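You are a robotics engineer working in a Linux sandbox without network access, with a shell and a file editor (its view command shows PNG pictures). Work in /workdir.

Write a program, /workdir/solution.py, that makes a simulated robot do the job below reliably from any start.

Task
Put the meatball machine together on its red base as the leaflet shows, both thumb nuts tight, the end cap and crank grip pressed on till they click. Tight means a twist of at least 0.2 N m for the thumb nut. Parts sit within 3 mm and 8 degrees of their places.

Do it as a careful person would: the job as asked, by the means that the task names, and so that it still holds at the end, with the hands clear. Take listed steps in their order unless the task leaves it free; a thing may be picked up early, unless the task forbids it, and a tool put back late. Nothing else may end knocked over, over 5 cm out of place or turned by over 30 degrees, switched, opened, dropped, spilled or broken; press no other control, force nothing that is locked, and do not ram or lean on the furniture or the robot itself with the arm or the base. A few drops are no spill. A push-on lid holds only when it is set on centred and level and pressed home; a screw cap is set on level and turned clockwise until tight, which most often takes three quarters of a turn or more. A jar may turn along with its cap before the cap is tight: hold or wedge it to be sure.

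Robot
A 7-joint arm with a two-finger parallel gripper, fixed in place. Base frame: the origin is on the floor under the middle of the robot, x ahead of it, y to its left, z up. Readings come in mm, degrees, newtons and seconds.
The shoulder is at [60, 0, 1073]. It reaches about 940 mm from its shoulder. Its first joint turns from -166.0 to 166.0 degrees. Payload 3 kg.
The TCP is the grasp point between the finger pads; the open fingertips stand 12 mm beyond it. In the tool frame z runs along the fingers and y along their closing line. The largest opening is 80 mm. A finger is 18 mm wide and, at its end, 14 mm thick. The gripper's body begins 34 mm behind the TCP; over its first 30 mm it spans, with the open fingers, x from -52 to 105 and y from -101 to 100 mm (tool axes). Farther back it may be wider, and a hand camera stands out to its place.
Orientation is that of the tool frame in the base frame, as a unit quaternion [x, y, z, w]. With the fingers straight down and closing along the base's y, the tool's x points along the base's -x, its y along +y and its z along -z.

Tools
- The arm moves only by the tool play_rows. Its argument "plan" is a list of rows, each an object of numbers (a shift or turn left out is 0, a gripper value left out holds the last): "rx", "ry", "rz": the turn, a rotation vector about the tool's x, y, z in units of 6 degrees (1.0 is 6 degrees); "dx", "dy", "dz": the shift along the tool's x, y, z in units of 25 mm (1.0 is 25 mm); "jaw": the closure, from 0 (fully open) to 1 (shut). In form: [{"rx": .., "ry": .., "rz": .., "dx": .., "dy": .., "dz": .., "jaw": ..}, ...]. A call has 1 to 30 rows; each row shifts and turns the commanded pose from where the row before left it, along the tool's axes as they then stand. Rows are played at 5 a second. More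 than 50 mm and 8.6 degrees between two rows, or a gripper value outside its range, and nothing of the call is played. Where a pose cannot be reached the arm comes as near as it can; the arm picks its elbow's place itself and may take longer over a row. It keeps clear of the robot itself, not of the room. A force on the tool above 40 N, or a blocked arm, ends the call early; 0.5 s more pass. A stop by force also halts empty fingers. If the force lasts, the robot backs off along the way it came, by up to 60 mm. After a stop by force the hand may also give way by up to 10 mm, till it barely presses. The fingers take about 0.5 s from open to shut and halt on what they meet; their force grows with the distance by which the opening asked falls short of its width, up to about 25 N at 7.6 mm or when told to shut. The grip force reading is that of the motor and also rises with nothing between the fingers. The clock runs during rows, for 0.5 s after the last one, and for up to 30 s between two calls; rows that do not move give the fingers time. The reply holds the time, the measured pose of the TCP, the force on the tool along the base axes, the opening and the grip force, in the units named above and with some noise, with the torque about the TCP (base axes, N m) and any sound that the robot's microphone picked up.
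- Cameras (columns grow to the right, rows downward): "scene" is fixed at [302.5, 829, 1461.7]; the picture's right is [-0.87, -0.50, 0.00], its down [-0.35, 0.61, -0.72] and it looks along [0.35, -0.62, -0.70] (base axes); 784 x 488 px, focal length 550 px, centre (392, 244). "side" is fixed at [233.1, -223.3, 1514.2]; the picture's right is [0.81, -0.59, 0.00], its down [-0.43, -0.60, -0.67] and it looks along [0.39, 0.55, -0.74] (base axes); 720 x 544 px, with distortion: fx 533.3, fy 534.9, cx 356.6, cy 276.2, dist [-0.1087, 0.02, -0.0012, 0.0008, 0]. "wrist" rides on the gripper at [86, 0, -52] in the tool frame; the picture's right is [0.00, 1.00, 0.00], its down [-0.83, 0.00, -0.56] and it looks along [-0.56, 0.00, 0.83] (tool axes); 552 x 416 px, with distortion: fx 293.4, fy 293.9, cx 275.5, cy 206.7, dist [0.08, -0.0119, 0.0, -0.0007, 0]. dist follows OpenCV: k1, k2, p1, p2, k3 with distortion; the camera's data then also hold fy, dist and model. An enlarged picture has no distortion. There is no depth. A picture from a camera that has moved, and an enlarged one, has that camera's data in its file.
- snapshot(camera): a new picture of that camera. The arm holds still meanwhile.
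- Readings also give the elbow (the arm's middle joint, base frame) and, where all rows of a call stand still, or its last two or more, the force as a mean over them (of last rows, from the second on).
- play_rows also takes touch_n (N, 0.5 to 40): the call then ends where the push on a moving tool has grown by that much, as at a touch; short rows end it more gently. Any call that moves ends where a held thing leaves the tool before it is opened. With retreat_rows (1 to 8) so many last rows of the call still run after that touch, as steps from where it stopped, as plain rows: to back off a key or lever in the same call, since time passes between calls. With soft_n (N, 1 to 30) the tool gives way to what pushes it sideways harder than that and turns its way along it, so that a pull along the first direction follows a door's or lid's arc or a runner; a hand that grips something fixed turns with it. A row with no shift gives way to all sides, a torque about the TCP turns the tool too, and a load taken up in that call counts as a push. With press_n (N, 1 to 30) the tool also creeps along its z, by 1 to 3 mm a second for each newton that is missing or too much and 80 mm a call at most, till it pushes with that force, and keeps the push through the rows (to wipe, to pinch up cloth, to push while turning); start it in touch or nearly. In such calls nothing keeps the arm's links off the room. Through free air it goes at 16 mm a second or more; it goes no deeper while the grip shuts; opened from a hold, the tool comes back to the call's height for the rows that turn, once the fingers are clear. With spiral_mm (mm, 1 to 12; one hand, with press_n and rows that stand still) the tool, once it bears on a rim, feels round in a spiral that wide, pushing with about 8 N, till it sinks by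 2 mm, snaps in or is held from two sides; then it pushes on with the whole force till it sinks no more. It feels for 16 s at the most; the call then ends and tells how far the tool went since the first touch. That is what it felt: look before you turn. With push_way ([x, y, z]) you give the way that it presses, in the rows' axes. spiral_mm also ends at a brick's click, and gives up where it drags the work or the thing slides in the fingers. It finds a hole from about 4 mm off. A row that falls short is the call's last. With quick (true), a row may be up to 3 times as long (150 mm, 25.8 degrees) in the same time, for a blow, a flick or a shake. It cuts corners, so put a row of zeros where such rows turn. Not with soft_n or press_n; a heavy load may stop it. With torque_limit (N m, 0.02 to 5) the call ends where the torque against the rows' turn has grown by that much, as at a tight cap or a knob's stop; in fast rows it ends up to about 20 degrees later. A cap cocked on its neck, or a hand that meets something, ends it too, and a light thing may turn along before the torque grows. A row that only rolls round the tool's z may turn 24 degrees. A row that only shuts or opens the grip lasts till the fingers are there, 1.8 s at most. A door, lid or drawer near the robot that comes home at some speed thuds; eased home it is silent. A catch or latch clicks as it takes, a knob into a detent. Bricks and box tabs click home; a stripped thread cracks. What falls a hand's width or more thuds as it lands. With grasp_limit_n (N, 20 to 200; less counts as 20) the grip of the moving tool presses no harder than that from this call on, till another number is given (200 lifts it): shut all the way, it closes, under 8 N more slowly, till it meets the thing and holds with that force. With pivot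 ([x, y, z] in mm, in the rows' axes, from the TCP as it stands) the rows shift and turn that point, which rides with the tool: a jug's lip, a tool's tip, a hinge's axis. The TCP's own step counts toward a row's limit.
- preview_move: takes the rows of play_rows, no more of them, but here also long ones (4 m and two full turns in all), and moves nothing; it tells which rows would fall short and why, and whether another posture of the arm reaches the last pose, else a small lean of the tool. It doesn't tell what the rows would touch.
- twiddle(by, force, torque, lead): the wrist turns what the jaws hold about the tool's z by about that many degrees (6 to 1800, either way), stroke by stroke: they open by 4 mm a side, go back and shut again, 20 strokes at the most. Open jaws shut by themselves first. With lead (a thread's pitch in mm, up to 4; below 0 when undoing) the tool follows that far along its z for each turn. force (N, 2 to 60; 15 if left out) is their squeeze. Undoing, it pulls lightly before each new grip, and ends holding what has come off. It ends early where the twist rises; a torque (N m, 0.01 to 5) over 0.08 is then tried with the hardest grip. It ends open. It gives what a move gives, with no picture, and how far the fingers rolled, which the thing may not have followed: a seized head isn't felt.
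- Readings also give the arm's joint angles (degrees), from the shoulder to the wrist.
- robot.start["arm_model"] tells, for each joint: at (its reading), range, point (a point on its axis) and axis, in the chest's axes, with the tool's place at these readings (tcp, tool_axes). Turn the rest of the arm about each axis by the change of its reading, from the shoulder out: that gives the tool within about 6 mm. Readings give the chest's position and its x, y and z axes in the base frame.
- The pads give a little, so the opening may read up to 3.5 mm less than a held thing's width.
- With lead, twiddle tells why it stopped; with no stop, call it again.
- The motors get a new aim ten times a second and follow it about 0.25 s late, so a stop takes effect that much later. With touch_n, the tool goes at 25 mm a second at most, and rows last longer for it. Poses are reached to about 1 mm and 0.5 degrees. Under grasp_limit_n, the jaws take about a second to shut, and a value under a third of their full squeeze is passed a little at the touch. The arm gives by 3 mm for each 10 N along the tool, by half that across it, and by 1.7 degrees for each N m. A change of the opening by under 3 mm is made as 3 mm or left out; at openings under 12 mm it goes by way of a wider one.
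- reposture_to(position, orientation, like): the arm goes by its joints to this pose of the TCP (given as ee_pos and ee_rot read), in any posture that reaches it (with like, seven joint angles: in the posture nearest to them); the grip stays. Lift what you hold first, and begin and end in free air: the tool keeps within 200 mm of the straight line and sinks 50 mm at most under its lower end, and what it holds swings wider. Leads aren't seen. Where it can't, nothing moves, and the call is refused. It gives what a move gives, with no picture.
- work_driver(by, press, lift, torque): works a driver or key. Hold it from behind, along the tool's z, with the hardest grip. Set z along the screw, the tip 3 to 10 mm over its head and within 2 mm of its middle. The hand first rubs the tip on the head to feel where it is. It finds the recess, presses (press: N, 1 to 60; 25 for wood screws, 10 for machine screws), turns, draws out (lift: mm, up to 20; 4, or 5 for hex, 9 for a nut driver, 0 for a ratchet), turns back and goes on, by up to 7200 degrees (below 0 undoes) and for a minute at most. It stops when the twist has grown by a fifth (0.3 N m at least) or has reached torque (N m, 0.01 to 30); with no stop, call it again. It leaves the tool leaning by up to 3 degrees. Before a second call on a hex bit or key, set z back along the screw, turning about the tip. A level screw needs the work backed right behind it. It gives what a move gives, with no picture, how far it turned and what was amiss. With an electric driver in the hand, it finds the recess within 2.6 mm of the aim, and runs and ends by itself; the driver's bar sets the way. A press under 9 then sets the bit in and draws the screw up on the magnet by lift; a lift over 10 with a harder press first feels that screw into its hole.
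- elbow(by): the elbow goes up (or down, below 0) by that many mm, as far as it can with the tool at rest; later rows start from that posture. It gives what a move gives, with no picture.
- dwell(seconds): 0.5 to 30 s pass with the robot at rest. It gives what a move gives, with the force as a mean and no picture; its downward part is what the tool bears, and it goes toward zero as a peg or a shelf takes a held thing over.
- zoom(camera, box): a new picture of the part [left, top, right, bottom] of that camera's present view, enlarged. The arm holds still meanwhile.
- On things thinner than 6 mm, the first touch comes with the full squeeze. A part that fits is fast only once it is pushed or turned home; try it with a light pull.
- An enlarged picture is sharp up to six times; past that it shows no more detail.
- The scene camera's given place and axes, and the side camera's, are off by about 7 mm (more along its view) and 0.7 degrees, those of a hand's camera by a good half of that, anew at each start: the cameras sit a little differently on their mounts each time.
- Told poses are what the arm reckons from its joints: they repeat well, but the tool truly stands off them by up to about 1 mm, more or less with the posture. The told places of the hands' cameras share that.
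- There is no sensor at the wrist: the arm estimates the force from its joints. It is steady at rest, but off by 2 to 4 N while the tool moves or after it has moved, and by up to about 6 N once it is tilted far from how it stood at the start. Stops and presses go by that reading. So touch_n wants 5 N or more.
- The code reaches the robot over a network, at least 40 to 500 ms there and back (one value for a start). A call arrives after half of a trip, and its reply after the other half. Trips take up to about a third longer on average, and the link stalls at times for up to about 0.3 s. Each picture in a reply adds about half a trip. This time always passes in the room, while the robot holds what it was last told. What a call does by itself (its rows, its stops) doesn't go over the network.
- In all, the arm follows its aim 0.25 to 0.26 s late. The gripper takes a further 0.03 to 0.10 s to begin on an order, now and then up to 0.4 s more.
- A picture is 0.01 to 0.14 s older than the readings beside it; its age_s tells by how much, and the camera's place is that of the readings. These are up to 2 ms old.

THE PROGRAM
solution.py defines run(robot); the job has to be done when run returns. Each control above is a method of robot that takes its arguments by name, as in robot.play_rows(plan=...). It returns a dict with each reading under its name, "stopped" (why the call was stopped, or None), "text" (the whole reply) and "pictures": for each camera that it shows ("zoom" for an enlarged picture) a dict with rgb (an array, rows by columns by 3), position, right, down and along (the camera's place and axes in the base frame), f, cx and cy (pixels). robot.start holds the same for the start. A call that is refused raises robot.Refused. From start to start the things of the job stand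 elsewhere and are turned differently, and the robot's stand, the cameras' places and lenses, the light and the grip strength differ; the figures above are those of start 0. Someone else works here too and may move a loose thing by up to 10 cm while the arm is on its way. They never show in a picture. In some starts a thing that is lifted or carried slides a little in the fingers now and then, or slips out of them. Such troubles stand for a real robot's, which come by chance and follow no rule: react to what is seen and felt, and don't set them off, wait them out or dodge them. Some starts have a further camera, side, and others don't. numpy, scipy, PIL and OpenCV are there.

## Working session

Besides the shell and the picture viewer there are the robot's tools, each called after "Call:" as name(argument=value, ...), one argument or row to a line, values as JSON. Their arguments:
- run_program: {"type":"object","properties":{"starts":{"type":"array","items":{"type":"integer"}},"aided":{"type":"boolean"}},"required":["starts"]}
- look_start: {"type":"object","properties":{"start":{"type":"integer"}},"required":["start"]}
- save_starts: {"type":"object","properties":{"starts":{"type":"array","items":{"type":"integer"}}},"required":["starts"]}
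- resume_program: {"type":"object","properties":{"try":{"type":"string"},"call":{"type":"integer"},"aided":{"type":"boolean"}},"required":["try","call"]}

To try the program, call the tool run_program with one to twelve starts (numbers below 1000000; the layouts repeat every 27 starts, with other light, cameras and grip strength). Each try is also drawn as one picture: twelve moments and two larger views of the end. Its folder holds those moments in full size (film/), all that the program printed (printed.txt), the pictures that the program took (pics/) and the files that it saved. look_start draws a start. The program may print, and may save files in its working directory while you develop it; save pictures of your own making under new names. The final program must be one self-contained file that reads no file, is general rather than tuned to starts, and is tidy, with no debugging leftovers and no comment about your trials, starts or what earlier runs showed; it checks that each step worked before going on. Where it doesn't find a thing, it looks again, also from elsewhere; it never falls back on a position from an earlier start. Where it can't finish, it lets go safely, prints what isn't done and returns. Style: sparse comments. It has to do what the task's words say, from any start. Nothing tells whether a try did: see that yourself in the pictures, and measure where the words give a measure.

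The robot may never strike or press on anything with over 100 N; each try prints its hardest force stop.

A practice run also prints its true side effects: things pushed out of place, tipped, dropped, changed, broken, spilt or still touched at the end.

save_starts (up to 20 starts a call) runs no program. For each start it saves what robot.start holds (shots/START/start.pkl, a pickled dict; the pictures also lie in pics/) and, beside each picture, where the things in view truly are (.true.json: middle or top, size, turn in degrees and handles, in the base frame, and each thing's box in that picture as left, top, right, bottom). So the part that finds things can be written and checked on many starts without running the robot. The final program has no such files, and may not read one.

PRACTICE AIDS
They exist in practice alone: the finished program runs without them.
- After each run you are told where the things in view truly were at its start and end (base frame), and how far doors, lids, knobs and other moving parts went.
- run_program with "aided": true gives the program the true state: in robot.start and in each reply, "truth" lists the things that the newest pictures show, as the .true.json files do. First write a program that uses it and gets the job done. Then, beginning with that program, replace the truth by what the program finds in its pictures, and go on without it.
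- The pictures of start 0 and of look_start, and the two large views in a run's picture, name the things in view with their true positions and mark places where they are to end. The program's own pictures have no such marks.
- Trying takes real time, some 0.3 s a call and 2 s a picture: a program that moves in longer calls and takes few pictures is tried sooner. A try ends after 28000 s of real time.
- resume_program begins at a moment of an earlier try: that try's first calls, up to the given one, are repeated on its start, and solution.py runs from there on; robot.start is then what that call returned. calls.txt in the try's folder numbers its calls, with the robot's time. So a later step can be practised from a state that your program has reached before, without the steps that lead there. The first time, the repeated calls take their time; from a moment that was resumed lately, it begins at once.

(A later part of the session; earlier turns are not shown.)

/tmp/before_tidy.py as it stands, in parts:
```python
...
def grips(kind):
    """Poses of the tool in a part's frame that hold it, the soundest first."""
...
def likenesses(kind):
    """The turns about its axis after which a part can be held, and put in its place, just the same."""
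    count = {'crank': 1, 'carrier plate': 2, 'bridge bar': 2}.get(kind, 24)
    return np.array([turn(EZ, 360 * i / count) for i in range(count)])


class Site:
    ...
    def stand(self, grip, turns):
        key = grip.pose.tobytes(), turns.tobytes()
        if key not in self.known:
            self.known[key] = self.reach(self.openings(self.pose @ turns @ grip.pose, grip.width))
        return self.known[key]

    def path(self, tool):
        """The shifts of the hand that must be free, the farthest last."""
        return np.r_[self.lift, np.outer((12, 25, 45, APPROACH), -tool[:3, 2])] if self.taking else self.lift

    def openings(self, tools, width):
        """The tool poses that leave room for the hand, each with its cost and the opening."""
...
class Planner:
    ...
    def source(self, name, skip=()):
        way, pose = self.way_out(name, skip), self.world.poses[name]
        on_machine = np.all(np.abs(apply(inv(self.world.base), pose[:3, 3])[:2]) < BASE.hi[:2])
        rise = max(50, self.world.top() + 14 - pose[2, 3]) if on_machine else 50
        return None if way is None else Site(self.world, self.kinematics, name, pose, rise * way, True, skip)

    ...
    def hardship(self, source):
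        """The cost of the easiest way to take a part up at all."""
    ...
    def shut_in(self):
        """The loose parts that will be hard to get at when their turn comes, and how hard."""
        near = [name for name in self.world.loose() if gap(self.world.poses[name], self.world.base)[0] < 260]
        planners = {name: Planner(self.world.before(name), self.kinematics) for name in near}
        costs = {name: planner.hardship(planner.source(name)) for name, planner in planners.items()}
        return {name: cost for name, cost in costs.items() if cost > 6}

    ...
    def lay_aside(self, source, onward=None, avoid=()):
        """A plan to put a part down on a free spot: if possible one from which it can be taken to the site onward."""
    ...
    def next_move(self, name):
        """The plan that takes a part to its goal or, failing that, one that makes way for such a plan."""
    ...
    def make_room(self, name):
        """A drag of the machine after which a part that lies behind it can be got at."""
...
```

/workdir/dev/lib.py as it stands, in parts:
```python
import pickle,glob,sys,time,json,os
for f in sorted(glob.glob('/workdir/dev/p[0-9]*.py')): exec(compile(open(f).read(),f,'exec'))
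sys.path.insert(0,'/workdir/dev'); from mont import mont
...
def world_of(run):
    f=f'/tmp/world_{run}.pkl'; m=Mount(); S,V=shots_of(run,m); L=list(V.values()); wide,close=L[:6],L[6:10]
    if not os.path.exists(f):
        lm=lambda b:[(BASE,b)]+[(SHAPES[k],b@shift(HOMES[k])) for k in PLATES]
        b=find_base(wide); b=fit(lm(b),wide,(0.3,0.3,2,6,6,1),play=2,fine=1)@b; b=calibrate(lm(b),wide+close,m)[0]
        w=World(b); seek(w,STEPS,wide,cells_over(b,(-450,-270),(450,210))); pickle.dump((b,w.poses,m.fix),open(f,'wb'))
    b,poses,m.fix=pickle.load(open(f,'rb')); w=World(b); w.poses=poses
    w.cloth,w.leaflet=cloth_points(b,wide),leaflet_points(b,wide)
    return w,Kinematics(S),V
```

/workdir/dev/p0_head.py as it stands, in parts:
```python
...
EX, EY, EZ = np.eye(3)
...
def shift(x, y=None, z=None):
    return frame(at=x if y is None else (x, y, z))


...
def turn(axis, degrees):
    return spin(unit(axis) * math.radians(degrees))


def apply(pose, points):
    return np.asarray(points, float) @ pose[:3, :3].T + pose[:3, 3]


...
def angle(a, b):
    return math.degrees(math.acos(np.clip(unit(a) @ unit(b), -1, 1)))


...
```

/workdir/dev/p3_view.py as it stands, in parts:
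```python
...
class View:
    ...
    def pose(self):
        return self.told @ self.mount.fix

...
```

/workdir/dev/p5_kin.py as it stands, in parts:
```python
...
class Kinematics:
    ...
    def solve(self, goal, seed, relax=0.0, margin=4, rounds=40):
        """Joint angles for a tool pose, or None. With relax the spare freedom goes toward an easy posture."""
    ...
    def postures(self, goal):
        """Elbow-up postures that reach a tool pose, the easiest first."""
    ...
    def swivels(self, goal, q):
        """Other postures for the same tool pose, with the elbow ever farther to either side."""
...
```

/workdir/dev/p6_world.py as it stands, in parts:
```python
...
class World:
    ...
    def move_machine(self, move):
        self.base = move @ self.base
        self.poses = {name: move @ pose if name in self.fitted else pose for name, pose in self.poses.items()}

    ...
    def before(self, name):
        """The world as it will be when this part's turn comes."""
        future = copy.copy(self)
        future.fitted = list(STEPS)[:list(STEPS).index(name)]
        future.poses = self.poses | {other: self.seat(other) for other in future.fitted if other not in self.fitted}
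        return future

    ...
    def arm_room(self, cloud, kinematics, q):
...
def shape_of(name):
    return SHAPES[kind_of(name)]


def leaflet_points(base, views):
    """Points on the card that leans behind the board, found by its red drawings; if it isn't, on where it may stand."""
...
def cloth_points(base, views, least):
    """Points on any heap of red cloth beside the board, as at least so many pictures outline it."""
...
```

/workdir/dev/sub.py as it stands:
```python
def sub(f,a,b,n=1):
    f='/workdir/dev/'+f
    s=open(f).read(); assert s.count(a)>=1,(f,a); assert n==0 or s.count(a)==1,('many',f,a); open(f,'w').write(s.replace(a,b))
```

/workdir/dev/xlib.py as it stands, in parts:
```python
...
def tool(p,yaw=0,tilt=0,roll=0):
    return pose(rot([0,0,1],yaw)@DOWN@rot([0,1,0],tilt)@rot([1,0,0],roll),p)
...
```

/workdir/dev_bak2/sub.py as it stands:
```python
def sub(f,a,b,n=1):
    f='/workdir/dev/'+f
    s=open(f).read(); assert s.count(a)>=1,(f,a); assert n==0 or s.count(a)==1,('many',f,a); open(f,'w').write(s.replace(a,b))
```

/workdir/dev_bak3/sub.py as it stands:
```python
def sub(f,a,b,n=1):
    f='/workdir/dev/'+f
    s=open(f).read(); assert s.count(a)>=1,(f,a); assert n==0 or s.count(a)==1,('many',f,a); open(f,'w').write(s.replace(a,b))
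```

View /workdir/runs/033_start19/film.png

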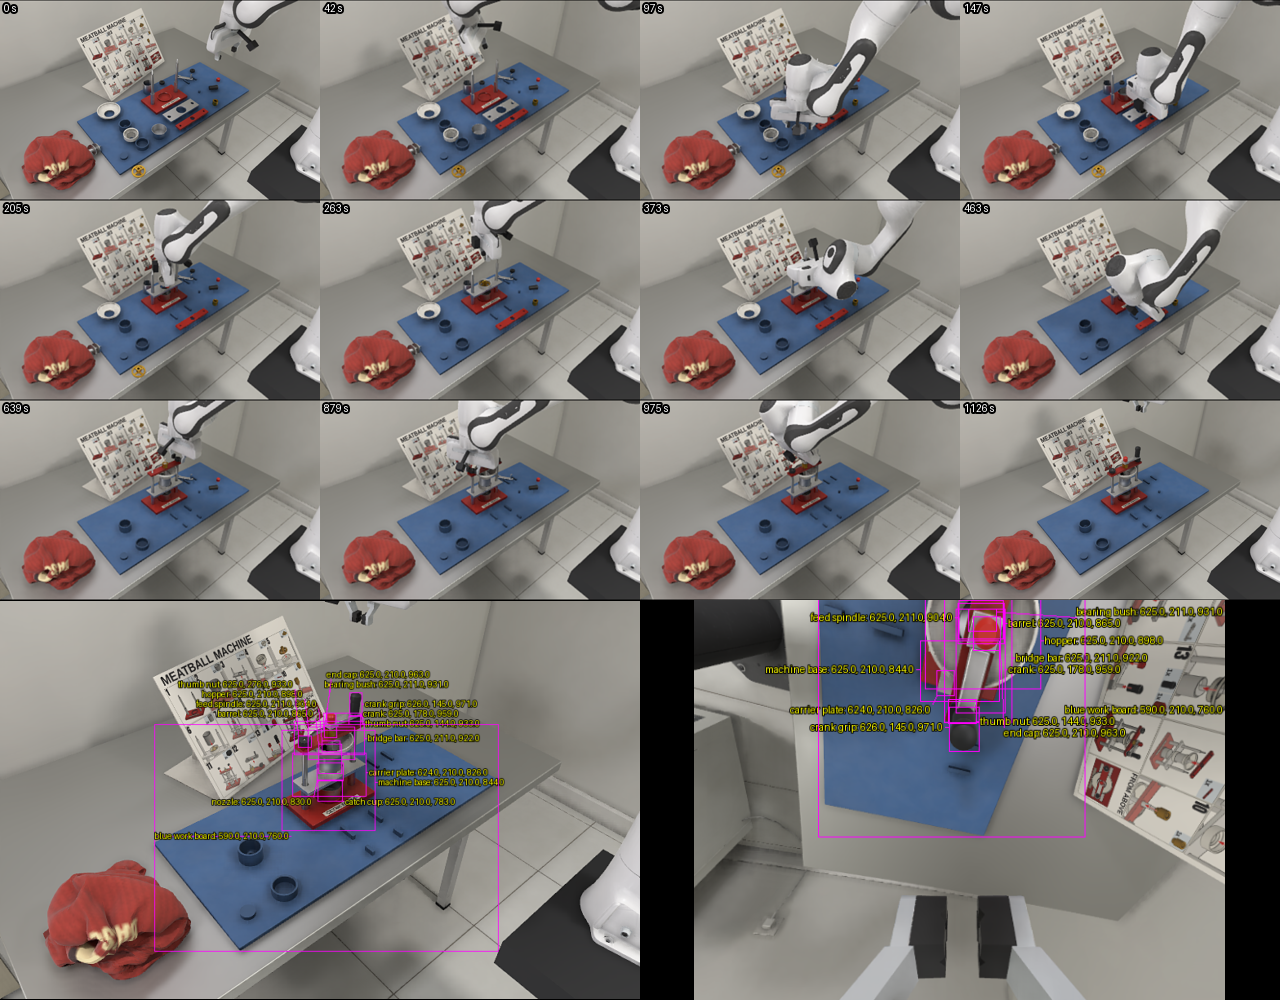

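Call:
run_program(
  starts=[20,21,22,23],
)

```text
start 20: the program ran to its end; ended at 1172 s after 647 calls; force stops 0; side effects: none; picture: runs/034_start20/film.png
truly, at the start (base frame, mm): catch cup middle [112.0, 687.0, 767.0], turned 41.0 degrees; carrier plate middle [288.0, 444.0, 766.0], turned -45.0 degrees; nozzle middle [99.0, 580.0, 768.0], turned -45.0 degrees; die plate middle [-23.0, 618.0, 756.0], turned 80.0 degrees; barrel middle [146.0, 512.0, 776.0], turned 125.0 degrees; feed spindle middle [147.0, 456.0, 758.0], turned 115.0 degrees; hopper middle [247.0, 749.0, 765.0], turned -23.0 degrees; bridge bar middle [242.0, 397.0, 766.0], turned -45.0 degrees; bearing bush middle [584.0, 331.0, 762.0], turned 64.0 degrees; crank middle [420.0, 245.0, 767.0], turned -141.0 degrees; thumb nut middle [506.0, 253.0, 757.0], turned -4.0 degrees; thumb nut middle [401.0, 339.0, 757.0], turned 47.0 degrees; end cap middle [453.0, 182.0, 758.0], turned -103.0 degrees; crank grip middle [434.0, 602.0, 761.0], turned 33.0 degrees; blue work board middle [339.0, 495.0, 760.0], turned -45.0 degrees; machine base middle [364.0, 520.0, 844.0], turned -45.0 degrees
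truly, at the end (base frame, mm): catch cup middle [363.0, 519.0, 783.0], turned 28.0 degrees; carrier plate middle [363.0, 519.0, 826.0], turned -44.0 degrees; nozzle middle [363.0, 520.0, 830.0], turned 165.0 degrees; die plate middle [363.0, 521.0, 844.0], turned 134.0 degrees; barrel middle [362.0, 521.0, 865.0], turned 166.0 degrees; feed spindle middle [363.0, 520.0, 904.0], turned -44.0 degrees; hopper middle [362.0, 521.0, 898.0], turned 108.0 degrees; bridge bar middle [363.0, 520.0, 922.0], turned 136.0 degrees; bearing bush middle [364.0, 519.0, 931.0], turned 16.0 degrees; crank middle [388.0, 496.0, 959.0], turned -44.0 degrees; thumb nut middle [316.0, 565.0, 933.0], turned -1.0 degrees; thumb nut middle [411.0, 473.0, 933.0], turned 62.0 degrees; end cap middle [365.0, 518.0, 963.0], turned -13.0 degrees; crank grip middle [412.0, 473.0, 971.0], turned 31.0 degrees; machine base middle [363.0, 519.0, 844.0], turned -44.0 degrees; blue work board middle [339.0, 495.0, 760.0], turned -45.0 degrees
The machine is put together.

start 21: the program ran to its end; ended at 1388 s after 704 calls; force stops 1, the hardest at 40 N; side effects: none; picture: runs/034_start21/film.png
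truly, at the start (base frame, mm): catch cup middle [346.0, 695.0, 767.0], turned -51.0 degrees; carrier plate middle [218.0, 515.0, 766.0], turned -45.0 degrees; nozzle middle [44.0, 536.0, 756.0], turned -67.0 degrees; die plate middle [90.0, 832.0, 759.0], turned -23.0 degrees; barrel middle [118.0, 607.0, 776.0], turned 58.0 degrees; feed spindle middle [100.0, 668.0, 769.0], turned 96.0 degrees; hopper middle [240.0, 769.0, 765.0], turned 42.0 degrees; bridge bar middle [171.0, 468.0, 766.0], turned -45.0 degrees; bearing bush middle [424.0, 441.0, 762.0], turned -36.0 degrees; crank middle [544.0, 474.0, 767.0], turned 66.0 degrees; thumb nut middle [433.0, 548.0, 757.0], turned -89.0 degrees; thumb nut middle [412.0, 493.0, 757.0], turned 160.0 degrees; end cap middle [486.0, 362.0, 758.0], turned 179.0 degrees; crank grip middle [329.0, 464.0, 761.0], turned 135.0 degrees; machine base middle [293.0, 590.0, 844.0], turned -45.0 degrees; blue work board middle [269.0, 566.0, 760.0], turned -45.0 degrees
truly, at the end (base frame, mm): catch cup middle [293.0, 590.0, 783.0], turned 29.0 degrees; carrier plate middle [293.0, 590.0, 826.0], turned -44.0 degrees; nozzle middle [294.0, 590.0, 830.0], turned 2.0 degrees; die plate middle [294.0, 591.0, 844.0], turned 34.0 degrees; barrel middle [294.0, 590.0, 865.0], turned 29.0 degrees; feed spindle middle [293.0, 591.0, 904.0], turned -43.0 degrees; hopper middle [294.0, 591.0, 898.0], turned -153.0 degrees; bridge bar middle [293.0, 590.0, 922.0], turned 136.0 degrees; bearing bush middle [293.0, 591.0, 931.0], turned 46.0 degrees; crank middle [316.0, 568.0, 959.0], turned -46.0 degrees; thumb nut middle [340.0, 544.0, 933.0], turned 175.0 degrees; thumb nut middle [245.0, 636.0, 933.0], turned 47.0 degrees;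 end cap middle [293.0, 591.0, 962.0], turned -176.0 degrees; crank grip middle [339.0, 544.0, 971.0], turned -19.0 degrees; machine base middle [293.0, 590.0, 844.0], turned -44.0 degrees; blue work board middle [269.0, 565.0, 760.0], turned -45.0 degrees
end cap: the end cap slipped out of the fingers
The machine is put together.

start 22: the program ran to its end; ended at 1317 s after 759 calls; force stops 0; side effects: none; picture: runs/034_start22/film.png
truly, at the start (base frame, mm): catch cup middle [438.0, 344.0, 767.0], turned -91.0 degrees; carrier plate middle [468.0, 210.0, 766.0], turned -90.0 degrees; nozzle middle [453.0, 479.0, 767.0], turned 142.0 degrees; die plate middle [355.0, 482.0, 749.0], turned -176.0 degrees; barrel middle [527.0, 394.0, 776.0], turned -19.0 degrees; feed spindle middle [503.0, 566.0, 764.0], turned -6.0 degrees; hopper middle [638.0, 488.0, 765.0], turned 93.0 degrees; bridge bar middle [402.0, 210.0, 766.0], turned -90.0 degrees; bearing bush middle [539.0, 75.0, 762.0], turned 131.0 degrees; crank middle [466.0, 33.0, 767.0], turned -83.0 degrees; thumb nut middle [692.0, 197.0, 757.0], turned 104.0 degrees; thumb nut middle [381.0, 39.0, 757.0], turned -159.0 degrees; end cap middle [552.0, -82.0, 758.0], turned 146.0 degrees; crank grip middle [396.0, -16.0, 761.0], turned 9.0 degrees; machine base middle [575.0, 210.0, 844.0], turned -90.0 degrees; blue work board middle [540.0, 210.0, 760.0], turned -90.0 degrees
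truly, at the end (base frame, mm): catch cup middle [575.0, 210.0, 783.0], turned 164.0 degrees; carrier plate middle [574.0, 211.0, 826.0], turned 90.0 degrees; nozzle middle [575.0, 211.0, 830.0], turned 61.0 degrees; die plate middle [576.0, 211.0, 844.0], turned 89.0 degrees; barrel middle [575.0, 211.0, 865.0], turned -18.0 degrees; feed spindle middle [575.0, 211.0, 904.0], turned -89.0 degrees; hopper middle [574.0, 212.0, 898.0], turned 77.0 degrees; bridge bar middle [574.0, 211.0, 922.0], turned -90.0 degrees; bearing bush middle [575.0, 211.0, 931.0], turned 42.0 degrees; crank middle [575.0, 178.0, 959.0], turned -89.0 degrees; thumb nut middle [574.0, 144.0, 933.0], turned -59.0 degrees; thumb nut middle [574.0, 276.0, 933.0], turned 14.0 degrees; end cap middle [575.0, 210.0, 963.0], turned -168.0 degrees; crank grip middle [575.0, 145.0, 971.0], turned -40.0 degrees; machine base middle [574.0, 210.0, 844.0], turned -90.0 degrees; blue work board middle [540.0, 210.0, 760.0], turned -90.0 degrees
carrier plate: the carrier plate slipped out of the fingers
feed spindle: the feed spindle slipped out of the fingers
thumb nut 2: reposture_to was refused: it found no way there; nothing moved
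end cap: the end cap slipped out of the fingers
The machine is put together.

start 23: the program ran to its end; ended at 410 s after 259 calls; force stops 0; side effects: none; picture: runs/034_start23/film.png
truly, at the start (base frame, mm): catch cup middle [181.0, 594.0, 767.0], turned 133.0 degrees; carrier plate middle [289.0, 515.0, 766.0], turned -45.0 degrees; nozzle middle [105.0, 805.0, 766.0], turned 123.0 degrees; die plate middle [31.0, 735.0, 764.0], turned -79.0 degrees; barrel middle [214.0, 699.0, 776.0], turned 70.0 degrees; feed spindle middle [352.0, 642.0, 781.0], turned 95.0 degrees; hopper middle [289.0, 783.0, 765.0], turned 161.0 degrees; bridge bar middle [242.0, 468.0, 766.0], turned -45.0 degrees; bearing bush middle [488.0, 685.0, 752.0], turned -39.0 degrees; crank middle [552.0, 528.0, 767.0], turned -122.0 degrees; thumb nut middle [352.0, 406.0, 757.0], turned 67.0 degrees; thumb nut middle [496.0, 577.0, 757.0], turned -122.0 degrees; end cap middle [453.0, 264.0, 758.0], turned -54.0 degrees; crank grip middle [488.0, 331.0, 761.0], turned 100.0 degrees; machine base middle [364.0, 590.0, 844.0], turned -45.0 degrees; blue work board middle [339.0, 566.0, 760.0], turned -45.0 degrees
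truly, at the end (base frame, mm): catch cup middle [364.0, 589.0, 783.0], turned -137.0 degrees; carrier plate middle [365.0, 590.0, 826.0], turned -45.0 degrees; nozzle middle [365.0, 589.0, 830.0], turned 75.0 degrees; die plate middle [366.0, 589.0, 844.0], turned -46.0 degrees; barrel middle [364.0, 589.0, 865.0], turned 167.0 degrees; feed spindle middle [376.0, 640.0, 791.0], turned 168.0 degrees; hopper middle [289.0, 783.0, 765.0], turned 161.0 degrees; bridge bar middle [242.0, 468.0, 766.0], turned -45.0 degrees; bearing bush middle [488.0, 685.0, 752.0], turned -39.0 degrees; crank middle [552.0, 528.0, 767.0], turned -122.0 degrees; thumb nut middle [352.0, 406.0, 757.0], turned 67.0 degrees; thumb nut middle [496.0, 577.0, 757.0], turned -122.0 degrees; end cap middle [453.0, 264.0, 758.0], turned -54.0 degrees; crank grip middle [488.0, 331.0, 761.0], turned 100.0 degrees; machine base middle [364.0, 590.0, 844.0], turned -45.0 degrees; blue work board middle [339.0, 566.0, 760.0], turned -45.0 degrees
feed spindle: no free way for the arm
feed spindle: no free way for the arm
feed spindle: no free way for the arm
feed spindle: no free way for the arm
feed spindle: no free way for the arm
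feed spindle: no free way for the arm
feed spindle: no free way for the arm
feed spindle: no free way for the arm
feed spindle: no free way for the arm
feed spindle: no free way for the arm
feed spindle: no free way for the arm
feed spindle: no free way for the arm
feed spindle: no free way for the arm
feed spindle: no free way for the arm
Stopped: the feed spindle couldn't be fitted.
Not fitted: feed spindle, hopper, bridge bar, bearing bush, thumb nut 1, thumb nut 2, crank, end cap, crank grip.
```

View /workdir/runs/034_start23/film.png

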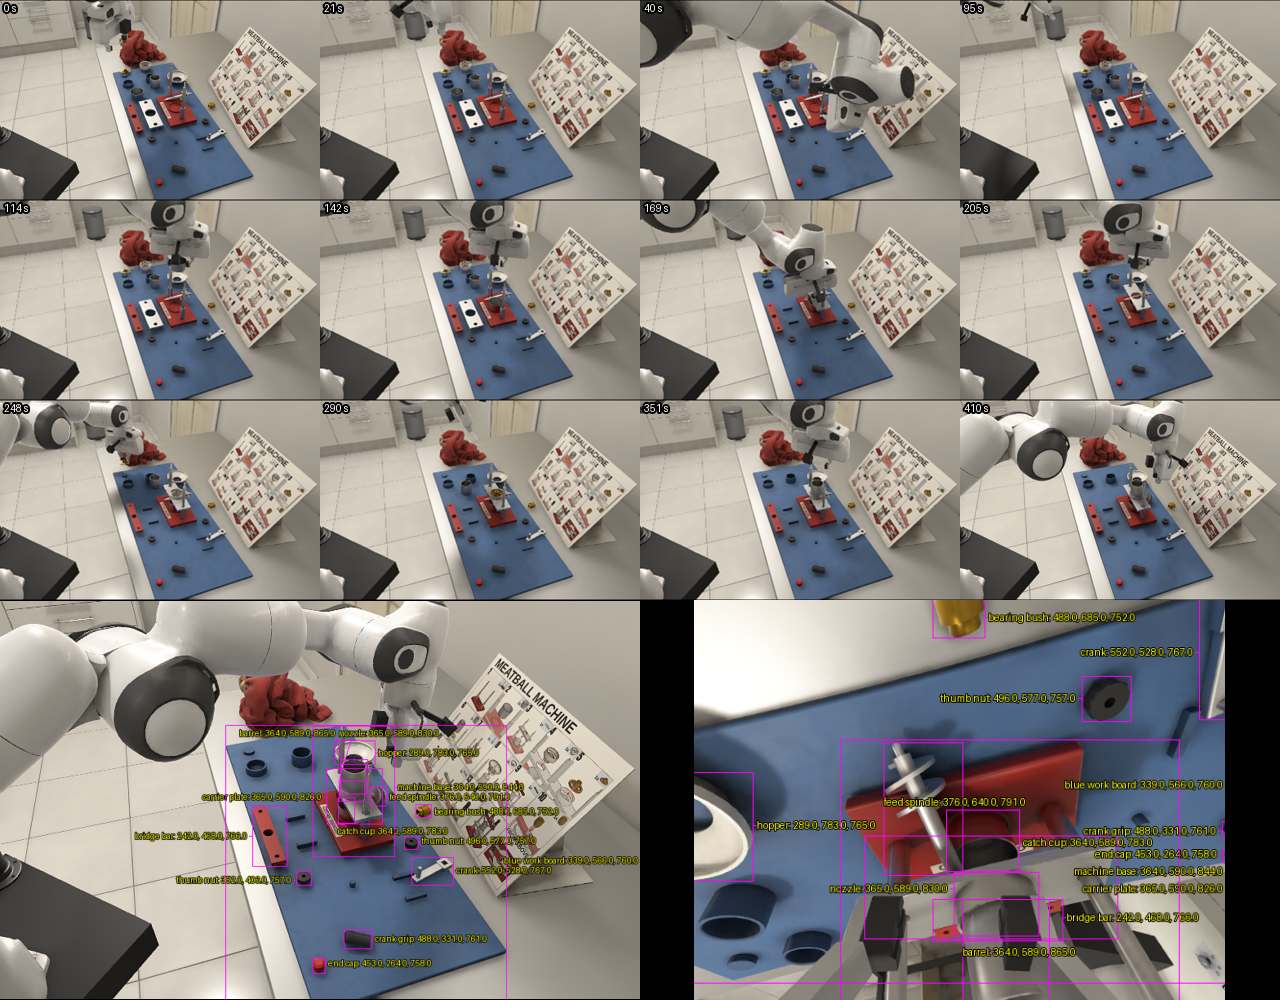

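```bash
cd /workdir; sed -n '185,260p' runs/034_start23/calls.txt | grep -v zoom | tr '\n' ';'; ls runs/034_start23/pics | tail -12
```

```text
187 289.9 s reposture_to;192 298.6 s play_rows;193 304.5 s reposture_to;194 305.4 s reposture_to;196 308.6 s play_rows;198 309.6 s play_rows;199 310.4 s play_rows;200 312.5 s play_rows;201 314.0 s play_rows;202 316.7 s play_rows;204 318.2 s reposture_to;205 321.7 s reposture_to;206 322.9 s reposture_to;208 323.9 s play_rows;209 328.7 s play_rows;211 330.9 s play_rows;212 332.0 s play_rows;213 333.0 s play_rows;214 338.3 s play_rows;216 351.5 s play_rows;217 352.7 s reposture_to;218 356.2 s reposture_to;219 357.2 s reposture_to;221 360.7 s play_rows;223 361.6 s play_rows;224 363.8 s play_rows;225 365.2 s play_rows;226 368.1 s play_rows;228 370.4 s dwell;230 372.7 s dwell;232 375.0 s dwell;234 377.4 s dwell;236 379.9 s dwell;238 382.3 s dwell;240 384.9 s dwell;242 387.4 s dwell;244 390.0 s dwell;246 392.5 s dwell;248 395.1 s dwell;250 397.6 s dwell;252 400.2 s dwell;254 402.8 s dwell;256 407.5 s play_rows;257 408.3 s play_rows;258 409.1 s play_rows;259 410.1 s reposture_to;277_zoom.json
277_zoom.png
279_zoom.json
279_zoom.png
281_zoom.json
281_zoom.png
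283_zoom.json
283_zoom.png
285_zoom.json
285_zoom.png
287_zoom.json
287_zoom.png
```

Call:
save_starts(
  starts=[20,21,22,23,18],
)

```text
shots/20: start.pkl, pics/000_scene.true.json, pics/000_wrist.true.json, pics/000_side.true.json
shots/21: start.pkl, pics/000_scene.true.json, pics/000_wrist.true.json, pics/000_side.true.json
shots/22: start.pkl, pics/000_scene.true.json, pics/000_wrist.true.json, pics/000_side.true.json
shots/23: start.pkl, pics/000_scene.true.json, pics/000_wrist.true.json, pics/000_side.true.json
shots/18: start.pkl, pics/000_scene.true.json, pics/000_wrist.true.json, pics/000_side.true.json
```

```bash
cd /workdir/dev; python3 - <<'E'
import sys; sys.path.insert(0,'/workdir/dev')
from sub import sub
sub('lib.py',"w.cloth,w.leaflet=cloth_points(b,wide),leaflet_points(b,wide)","w.cloth,w.leaflet=(cloth_points(b,wide+L[10:14],4) if run>'031' else cloth_points(b,wide,2)),leaflet_points(b,wide)")
E
cat > /tmp/b1.py <<'E'
exec(open('/workdir/dev/lib.py').read())
w,K,V=world_of('034_start23')
print(list(V))
name='feed spindle'
T=inv(w.base)@w.poses[name]; print(T, apply(T,(0,0,120)))
print({n:(apply(inv(w.base)@p,shape_of(n).middle).round(0), round(angle(p[:3,2],EZ))) for n,p in w.poses.items()})
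P=Planner(w,K)
print('shut in',P.shut_in())
s=P.source(name); print('now way',w.base[:3,:3].T@s.lift[-1],'hardship',P.hardship(s))
for nm in ('carrier plate','nozzle',name):
    f=w.before(nm); P2=Planner(f,K); s=P2.source(name); print(nm,'way',s and w.base[:3,:3].T@s.lift[-1],'hardship',P2.hardship(s))
p=P2.next_move(name); print(p.final,p.cost,p.grip,p.pick,p.lift)
from PIL import Image
ims=[cv2.resize(V[n].rgb,(520,400)) for n in list(V)[6:9]+[k for k in V if k>240][:3]]
Image.fromarray(np.vstack([np.hstack(ims[i:i+3]) for i in range(0,len(ims),3)])).save('/tmp/m.png')
E
python3 /tmp/b1.py
```

```text
[5, 11, 16, 21, 22, 27, 33, 39, 46, 53, 59, 66, 71, 77, 79, 82, 86, 89, 95, 100, 106, 112, 117, 119, 125, 128, 130, 138, 143, 145, 151, 154, 158, 164, 169, 171, 177, 180, 183, 189, 195, 199, 202, 207, 212, 218, 223, 225, 231, 236, 239, 244, 250, 252, 287]
[[ -0.31   0.94  -0.18 -35.1 ]
 [  0.26  -0.1   -0.96  85.25]
 [ -0.92  -0.34  -0.21  43.85]
 [  0.     0.     0.     1.  ]] [-56.3  -30.1   18.46]
{'hopper': (array([-190.,   83.,   16.]), 0), 'die plate': (array([-338., -134.,   12.]), 13), 'nozzle': (array([-335.,  -32.,   16.]), 0), 'barrel': (array([-183.,  -29.,   25.]), 0), 'bearing bush': (array([ 21., 155.,   1.]), 91), 'thumb nut 1': (array([103.,  84.,   6.]), 0), 'thumb nut 2': (array([ 122., -139.,    7.]), 0), 'end cap': (array([ 293., -168.,    7.]), 0), 'crank grip': (array([271., -96.,   9.]), 88), 'crank': (array([177.,  89.,  16.]), 0), 'carrier plate': (array([   0., -107.,   16.]), 0), 'bridge bar': (array([   0., -173.,   15.]), 0), 'feed spindle': (array([-46.,  28.,  31.]), 102), 'catch cup': (array([-132., -127.,   16.]), 0)}
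shut in {'bearing bush': inf, 'feed spindle': np.float64(10.591308007696616)}
now way [ 0.06 -0.08 50.  ] hardship 8.262732870806758
carrier plate way [ 0.06 -0.08 50.  ] hardship 8.326028483451825
nozzle way [22.78 22.65 38.31] hardship 12.111505112486027
feed spindle way [22.78 22.65 38.31] hardship 10.591308007696616
False 9.816143811901219 Grip(cost=np.float64(8.7125), pose=array([[ 0.34,  0.  ,  0.94, -5.21],
       [ 0.  ,  1.  ,  0.  ,  0.  ],
       [-0.94,  0.  ,  0.34, 19.35],
       [ 0.  ,  0.  ,  0.  ,  1.  ]]), width=39.2) Stand(cost=np.float64(0.8546743742437244), tool=array([[  0.85,   0.53,  -0.02, 382.93],
       [  0.52,  -0.83,  -0.21, 665.2 ],
       [ -0.13,   0.16,  -0.98, 794.64],
       [  0.  ,   0.  ,   0.  ,   1.  ]]), opening=53, posture=array([  61.75,   64.9 ,    8.78,   42.66,  -11.52,   84.64, -143.34])) [32.14  0.   38.3 ]
```

View /tmp/m.png

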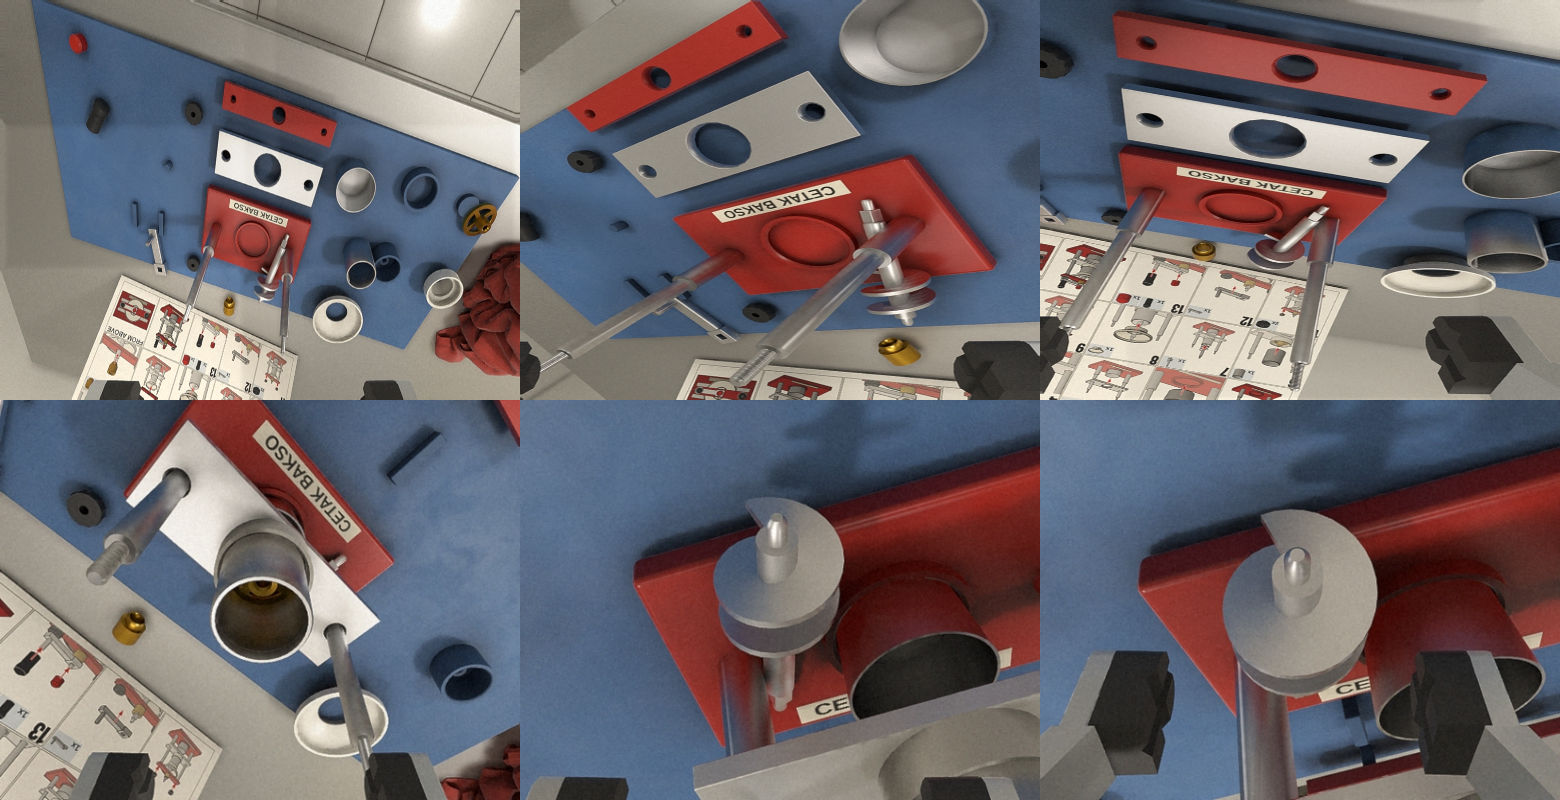

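```bash
cd /workdir/dev; cat t_plan.py; nproc; ls /tmp/*.pkl | head -50; for r in ../runs/0[12]*; do [ -f $r/log.txt ] && echo -n "$(basename $r):$(ls $r/state*.pkl 2>/dev/null | head -1 | xargs -r basename) "; done
```

```text
from lib import *
for s in map(int,sys.argv[1:]):
    V,P=calibrated(s); b=P[0]; w=World(b); w.poses=pickle.load(open(f'/tmp/found{s}.pkl','rb')); w.cloth,w.leaflet=cloth_points(b,V[:6]),leaflet_points(b,V[:6])
    if 'feed spindle' not in w.poses: w.poses['feed spindle']=b@shift(-230,-35,0)
    K=Kinematics(pickle.load(open(f'/workdir/shots/{s}/start.pkl','rb'))); pl=Planner(w,K); o=f'{s}:'
    def show(p):
        g=p.grip.pose
        w.poses[p.name]=p.goal
        return f' {"" if p.final else "ASIDE-"}{p.name.split()[-1][:4]} {p.cost:.1f}/t{angle(g[:3,2],-EZ):.0f}'+('*' if p.lift[2]<49.9 else '')+(f'w{p.grip.width}' if p.grip.cost>4 else '')
    t0=time.time(); shut=pl.shut_in(); o+=str({k:round(float(v),1) for k,v in shut.items()})+'(%.0fs)'%(time.time()-t0)
    for n,(at,entry,_) in STEPS.items():
        t0=time.time(); goal=b@shift(at)
        for m in list(shut):
            src=pl.source(m)
            if m==n: del shut[m]
            elif pl.hardship(src)<shut[m]-2 and (p:=pl.lay_aside(src)): o+=' EARLY'+show(p); del shut[m]
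        for k in range(4):
            p=pl.next_move(n)
            if not p: o+=f' [{n} NONE]'; w.poses[n]=goal; break
            o+=show(p)
            if p.final: break
        if time.time()-t0>16: o+='(%.0fs)'%(time.time()-t0)
        w.fitted.append(n)
    print(o,flush=True)
2
/tmp/P.pkl
/tmp/P2.pkl
/tmp/cal0.pkl
/tmp/cal1.pkl
/tmp/cal10.pkl
/tmp/cal11.pkl
/tmp/cal12.pkl
/tmp/cal13.pkl
/tmp/cal2.pkl
/tmp/cal3.pkl
/tmp/cal4.pkl
/tmp/cal5.pkl
/tmp/cal6.pkl
/tmp/cal7.pkl
/tmp/cal8.pkl
/tmp/cal9.pkl
/tmp/fix0.pkl
/tmp/fix9.pkl
/tmp/found0.pkl
/tmp/found1.pkl
/tmp/found10.pkl
/tmp/found11.pkl
/tmp/found12.pkl
/tmp/found13.pkl
/tmp/found2.pkl
/tmp/found3.pkl
/tmp/found4.pkl
/tmp/found5.pkl
/tmp/found6.pkl
/tmp/found7.pkl
/tmp/found8.pkl
/tmp/found9.pkl
/tmp/true0.pkl
/tmp/true1.pkl
/tmp/true10.pkl
/tmp/true11.pkl
/tmp/true12.pkl
/tmp/true13.pkl
/tmp/true2.pkl
/tmp/true3.pkl
/tmp/true4.pkl
/tmp/true5.pkl
/tmp/true6.pkl
/tmp/true7.pkl
/tmp/true8.pkl
/tmp/true9.pkl
/tmp/w_032_start15.pkl
/tmp/w_032_start19.pkl
/tmp/world_027_start15.pkl
/tmp/world_030_start19.pkl
010_start5:state0102.pkl 011_start5: 012_start5:state0197.pkl 013_start5: 014_start5: 015_start5:state0278.pkl 016_start5:state0522.pkl 018_start5:state0522.pkl 019_start27:state0053.pkl 019_start36:state0052.pkl 020_start29:state0053.pkl 020_start30:state0073.pkl 021_start31:state0053.pkl 021_start33:state0053.pkl 021_start34:state0053.pkl 021_start35:state0053.pkl 022_start37:state0053.pkl 022_start38:state0053.pkl 022_start39:state0053.pkl 022_start40:state0053.pkl 023_start54:state0053.pkl 023_start59:state0052.pkl 023_start63:state0052.pkl 023_start65:state0053.pkl 025_start28:state0053.pkl 025_start56:state0113.pkl 029_start14:state0072.pkl 029_start15:state0053.pkl 
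```

```bash
cd /workdir/dev; cat > /tmp/b2.py <<'E'
exec(open('/workdir/dev/lib.py').read())
w,K,V=world_of('034_start23')
P=Planner(w,K)
for name in ('feed spindle','bearing bush'):
    t=time.time(); s=P.source(name); print(name,P.hardship(s),time.time()-t); p=P.lay_aside(s); print(p and (p.cost,p.grip.width,p.pick.tool[:3,2]),time.time()-t)
name='bearing bush'
print(inv(w.base)@w.poses[name])
l=apply(inv(w.base),w.leaflet); print(l[[0,-1]], l.min(0), l.max(0))
f=w.before(name); P=Planner(f,K); t=time.time(); print(P.next_move(name),time.time()-t); d=P.make_room(name); print(d,time.time()-t)
E
python3 /tmp/b2.py
```

```text
feed spindle 8.262732870806758 3.620023727416992
(np.float64(8.442236519908452), 39.2, array([-0.16, -0.01, -0.99])) 4.3397722244262695
bearing bush inf 2.0683486461639404
None 2.330120086669922
[[  0.06  -1.    -0.08  21.91]
 [ -0.01  -0.08   1.   142.58]
 [ -1.    -0.06  -0.01   1.43]
 [  0.     0.     0.     1.  ]]
[[-174.56  231.66   -9.46]
 [ 269.45  327.27  253.81]] [-174.56  176.53   -9.46] [269.45 382.39 253.81]
None 10.356878995895386
None 64.78865790367126
```

```bash
cd /workdir/dev; cat > /tmp/b3.py <<'E'
exec(open('/workdir/dev/lib.py').read())
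w,K,V=world_of('034_start23')
name='bearing bush'
print('shoulder in base',apply(inv(w.base),K.shoulder))
def test(tag,f):
    P=Planner(f,K); s=P.source(name); out=[]
    for g in grips(name):
        st=s.stand(g,likenesses(name))
        if st: out.append((round(g.cost+st.cost,1),g.width,round(angle(g.pose[:3,2],-EZ)),(inv(w.base)@st.tool)[:3,2].round(2),(inv(w.base)@st.tool)[:3,0].round(2),st.opening))
    print(tag,len(out),sorted(out,key=lambda o:o[0])[:3],flush=True)
w.poses.pop('feed spindle')
test('now',w)
f=copy.copy(w); f.leaflet=np.zeros((0,3)); test('no leaflet',f)
for dx,dy in ((0,-600),(44,0),(-44,0),(60,0),(-60,0),(105,0),(-105,0),(0,-44),(31,-31),(-31,-31),(-140,0),(140,0)):
    f=copy.copy(w); f.base=w.base@shift(dx,dy,0); test(f'bare machine at {dx},{dy}',f)
E
python3 /tmp/b3.py
```

```text
shoulder in base [ 202.46 -633.75  321.75]
now 0 []
no leaflet 0 []
bare machine at 0,-600 56 [(np.float64(3.0), 24, 100, array([ 0.04,  0.16, -0.99]), array([ 0.09, -0.98, -0.16]), 38), (np.float64(3.1), 24, 100, array([ 0.04,  0.16, -0.99]), array([ 0.09, -0.98, -0.16]), 38), (np.float64(3.3), 24, 100, array([ 0.04,  0.16, -0.99]), array([ 0.09, -0.98, -0.16]), 38)]
bare machine at 44,0 0 []
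bare machine at -44,0 0 []
bare machine at 60,0 0 []
bare machine at -60,0 0 []
bare machine at 105,0 0 []
bare machine at -105,0 5 [(np.float64(5.0), 24, 120, array([ 0.01,  0.49, -0.87]), array([-0.1 ,  0.87,  0.49]), 38), (np.float64(5.1), 24, 120, array([ 0.01,  0.49, -0.87]), array([-0.1 ,  0.87,  0.49]), 38), (np.float64(5.6), 24, 120, array([ 0.01,  0.49, -0.87]), array([-0.1 ,  0.87,  0.49]), 38)]
bare machine at 0,-44 24 [(np.float64(4.6), 24, 100, array([ 0.04,  0.16, -0.99]), array([ 0.09, -0.98, -0.16]), 38), (np.float64(4.7), 24, 100, array([ 0.04,  0.16, -0.99]), array([ 0.09, -0.98, -0.16]), 38), (np.float64(4.8), 24, 100, array([ 0.04,  0.16, -0.99]), array([ 0.09, -0.98, -0.16]), 38)]
bare machine at 31,-31 0 []
bare machine at -31,-31 24 [(np.float64(4.2), 24, 100, array([ 0.04,  0.16, -0.99]), array([ 0.09, -0.98, -0.16]), 38), (np.float64(4.2), 24, 100, array([ 0.04,  0.16, -0.99]), array([ 0.09, -0.98, -0.16]), 38), (np.float64(4.4), 24, 100, array([ 0.04,  0.16, -0.99]), array([ 0.09, -0.98, -0.16]), 38)]
bare machine at -140,0 42 [(np.float64(3.8), 24, 110, array([ 0.03,  0.33, -0.94]), array([ 0.09, -0.94, -0.33]), 38), (np.float64(3.8), 24, 110, array([ 0.03,  0.33, -0.94]), array([-0.09,  0.94,  0.33]), 38), (np.float64(3.9), 24, 120, array([ 0.01,  0.49, -0.87]), array([-0.1 ,  0.87,  0.49]), 38)]
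bare machine at 140,0 18 [(np.float64(5.9), 24, 100, array([ 0.04,  0.16, -0.99]), array([ 0.09, -0.98, -0.16]), 38), (np.float64(6.1), 24, 100, array([ 0.04,  0.16, -0.99]), array([ 0.09, -0.98, -0.16]), 38), (np.float64(6.1), 24, 100, array([ 0.04,  0.16, -0.99]), array([ 0.09, -0.98, -0.16]), 38)]
```

```bash
cd /workdir/dev; cat > /tmp/b4.py <<'E'
exec(open('/workdir/dev/lib.py').read())
w,K,V=world_of('034_start23')
name='bearing bush'
w.poses.pop('feed spindle')
P=Planner(w,K); s=P.source(name); res=[]
for g in grips(name):
    for cost,tool,op in s.openings(s.pose@likenesses(name)@g.pose,g.width):
        for first in K.postures(tool):
            for q in itertools.chain([first],K.swivels(tool,first)):
                res.append((round(w.arm_room(s.cloud,K,q),1),round(cost,1),(inv(w.base)@tool)[:3,2].round(2),(inv(w.base)@tool)[:3,0].round(2),q.round(),K.solve(shift(s.path(tool)[-1])@tool,q) is not None))
print(len(res))
for r in sorted(res,key=lambda r:-r[0])[:6]: print(r)
def test(tag,f):
    t=time.time(); P=Planner(f,K); s=P.source(name); print(tag,P.hardship(s),'%.1fs'%(time.time()-t),flush=True)
for dx,dy in ((0,-20),(-20,-20),(-38,-20),(38,-20),(-60,-20),(-80,-20),(-105,-20)):
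    f=copy.copy(w); f.base=w.base@shift(dx,dy,0); test(f'bare machine at {dx},{dy}',f)
    f=copy.copy(w.before(name)); f.move_machine(w.base@shift(dx,dy,0)@inv(w.base)); test(f'  built machine at {dx},{dy}',f)
for yaw in (-25,25):
    f=copy.copy(w); f.base=w.base@turn(EZ,yaw); test(f'bare machine turned {yaw}',f)
E
python3 /tmp/b4.py
```

```text
1100
(np.float64(-3.5), np.float64(1.1), array([ 0.04,  0.16, -0.99]), array([ 0.09, -0.98, -0.16]), array([ 42.,  81.,  39.,  45., -51.,  58.,  25.]), True)
(np.float64(-3.5), np.float64(1.4), array([ 0.04,  0.16, -0.99]), array([ 0.09, -0.98, -0.16]), array([ 42.,  81.,  39.,  45., -51.,  58.,  25.]), True)
(np.float64(-3.5), np.float64(2.8), array([ 0.04,  0.16, -0.99]), array([ 0.09, -0.98, -0.16]), array([ 42.,  81.,  39.,  45., -51.,  58.,  25.]), True)
(np.float64(-3.6), np.float64(0.5), array([ 0.04,  0.16, -0.99]), array([ 0.09, -0.98, -0.16]), array([ 42.,  81.,  39.,  45., -51.,  58.,  25.]), True)
(np.float64(-3.7), np.float64(0.2), array([ 0.04,  0.16, -0.99]), array([ 0.09, -0.98, -0.16]), array([ 42.,  81.,  39.,  44., -51.,  58.,  25.]), True)
(np.float64(-4.6), np.float64(1.1), array([ 0.04,  0.16, -0.99]), array([ 0.09, -0.98, -0.16]), array([ 43.,  82.,  40.,  42., -52.,  59.,  24.]), True)
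bare machine at 0,-20 inf 1.8s
  built machine at 0,-20 inf 3.3s
bare machine at -20,-20 5.380066352415018 1.3s
  built machine at -20,-20 inf 5.8s
bare machine at -38,-20 5.584782278337684 1.2s
  built machine at -38,-20 inf 6.3s
bare machine at 38,-20 inf 2.2s
  built machine at 38,-20 inf 3.5s
bare machine at -60,-20 6.276231361086804 1.5s
  built machine at -60,-20 inf 5.9s
bare machine at -80,-20 7.371743561515477 1.5s
  built machine at -80,-20 inf 5.2s
bare machine at -105,-20 6.355538575725586 1.4s
  built machine at -105,-20 inf 5.0s
bare machine turned -25 inf 1.4s
bare machine turned 25 inf 1.5s
```

```bash
cd /workdir; sed -n '66,125p' runs/034_start23/calls.txt | grep -v zoom | tr '\n' ';'; echo; grep -n "class Shape" -A75 dev/p1_solids.py
```

```text
70 63.3 s reposture_to;75 94.6 s play_rows;76 97.3 s reposture_to;78 101.3 s play_rows;80 102.2 s play_rows;81 104.4 s play_rows;82 105.9 s play_rows;83 108.4 s play_rows;85 110.0 s reposture_to;86 113.2 s reposture_to;87 114.3 s reposture_to;89 115.2 s play_rows;90 121.8 s play_rows;91 123.6 s play_rows;92 124.3 s play_rows;94 126.9 s play_rows;95 127.8 s play_rows;96 134.4 s play_rows;97 136.6 s play_rows;99 141.5 s play_rows;100 143.2 s reposture_to;101 144.3 s reposture_to;103 147.6 s play_rows;105 148.6 s play_rows;106 151.0 s play_rows;107 151.9 s play_rows;108 154.5 s play_rows;110 156.3 s reposture_to;111 157.7 s reposture_to;113 158.9 s play_rows;115 160.9 s play_rows;116 166.9 s play_rows;117 168.7 s play_rows;118 169.6 s play_rows;119 175.6 s play_rows;121 182.5 s play_rows;122 183.8 s reposture_to;123 186.5 s reposture_to;125 190.6 s play_rows;
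105:class Shape:
106-    def __init__(self, solids, holes=()):
107-        self.solids, self.holes = solids, holes
108-        self.lo = np.min([s.lo for s in solids], 0)
109-        self.hi = np.max([s.hi for s in solids], 0)
110-        self.middle = (self.lo + self.hi) / 2
111-        self.reach = np.linalg.norm(self.hi - self.lo) / 2
112-        self.cache = {}
113-
114-    def distance(self, p):
115-        d = self.solids[0].distance(p)
116-        for solid in self.solids[1:]:
117-            d = np.minimum(d, solid.distance(p))
118-        for hole in self.holes:
119-            d = np.maximum(d, -hole.distance(p))
120-        return d
121-
122-    def nearest(self, points, cap):
123-        """The least distance of some points from the solids, up to a cap."""
124-        points = within(points, self.lo - cap, self.hi + cap)
125-        if self.holes or not len(points):
126-            return self.distance(points).min(initial=cap)
127-        for solid in self.solids:
128-            near = within(points, solid.lo - cap, solid.hi + cap)
129-            if len(near):
130-                cap = min(cap, solid.distance(near).min())
131-        return cap
132-
133-    def normals(self, points):
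134-        return unit(np.stack([self.distance(points + e) - self.distance(points - e) for e in 0.3 * np.eye(3)], -1))
135-
136-    def skin(self):
137-        """Points all over the surface, about 3 mm apart and in no order."""
138-        if 'skin' not in self.cache:
139-            grids = [np.stack(np.meshgrid(*(np.linspace(a - 0.4, b + 0.4, int((b - a) / 3) + 2)
140-                                            for a, b in zip(s.lo, s.hi))), -1).reshape(-1, 3) for s in self.solids]
141-            points = np.concatenate([g[np.abs(s.distance(g)) < 1.8] for g, s in zip(grids, self.solids)])
142-            points -= self.normals(points) * self.distance(points)[:, None]
143-            self.cache['skin'] = np.random.default_rng(0).permutation(points[np.abs(self.distance(points)) < 0.3])
144-        return self.cache['skin']
145-
146-    def on_skin(self, pieces):
147-        pieces = list(pieces) or [(np.zeros((0, 3)), np.zeros((0, 3)))]
148-        points, tangents = (np.concatenate(c) for c in zip(*pieces))
149-        keep = np.abs(self.distance(points)) < 0.25
150-        return points[keep], tangents[keep]
151-
152-    def edges(self, eye, step):
153-        """Points on the creases and on the limbs seen from the eye, with their tangents."""
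154-        if step not in self.cache:
155-            self.cache[step] = self.on_skin(c for s in (*self.solids, *self.holes) for c in s.creases(step))
156-        limbs = self.on_skin(c for s in self.solids if isinstance(s, Lathe) for c in s.limbs(eye, step))
157-        return (np.concatenate(c) for c in zip(self.cache[step], limbs))
158-
159-    def sketch(self, way, count=64):
160-        """A fixed number of the edge points, and their tangents, that show from about this direction."""
161-        key = tuple(np.round(way * 5).astype(int))
162-        if key not in self.cache:
163-            eye = self.middle + 500 * unit(key)
164-            points, tangents = self.edges(eye, 1.0)
165-            keep = np.flatnonzero(np.abs(tangents @ unit(key)) < 0.95)[::max(1, len(points) // 500)]
166-            keep = keep[~self.hides(points[keep], eye)]
167-            self.cache[key] = np.array([points, tangents])[:, keep[np.linspace(0, len(keep) - 1, count).astype(int)]]
168-        return self.cache[key]
169-
170-    def hides(self, points, eye):
171-        """Which points have this shape between them and the eye."""
172-        rays = unit(eye - points)
173-        with np.errstate(divide='ignore', invalid='ignore'):
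174-            ends = (np.array([self.lo, self.hi])[:, None] - points) / rays
175-        t = np.maximum(np.nanmax(ends.min(0), 1), 0.3)
176-        last = np.minimum(np.nanmin(ends.max(0), 1), np.linalg.norm(eye - points, axis=1))
177-        hidden = np.zeros(len(points), bool)
178-        live = np.flatnonzero(t < last)
179-        for i in range(60):
180-            if not len(live):
```

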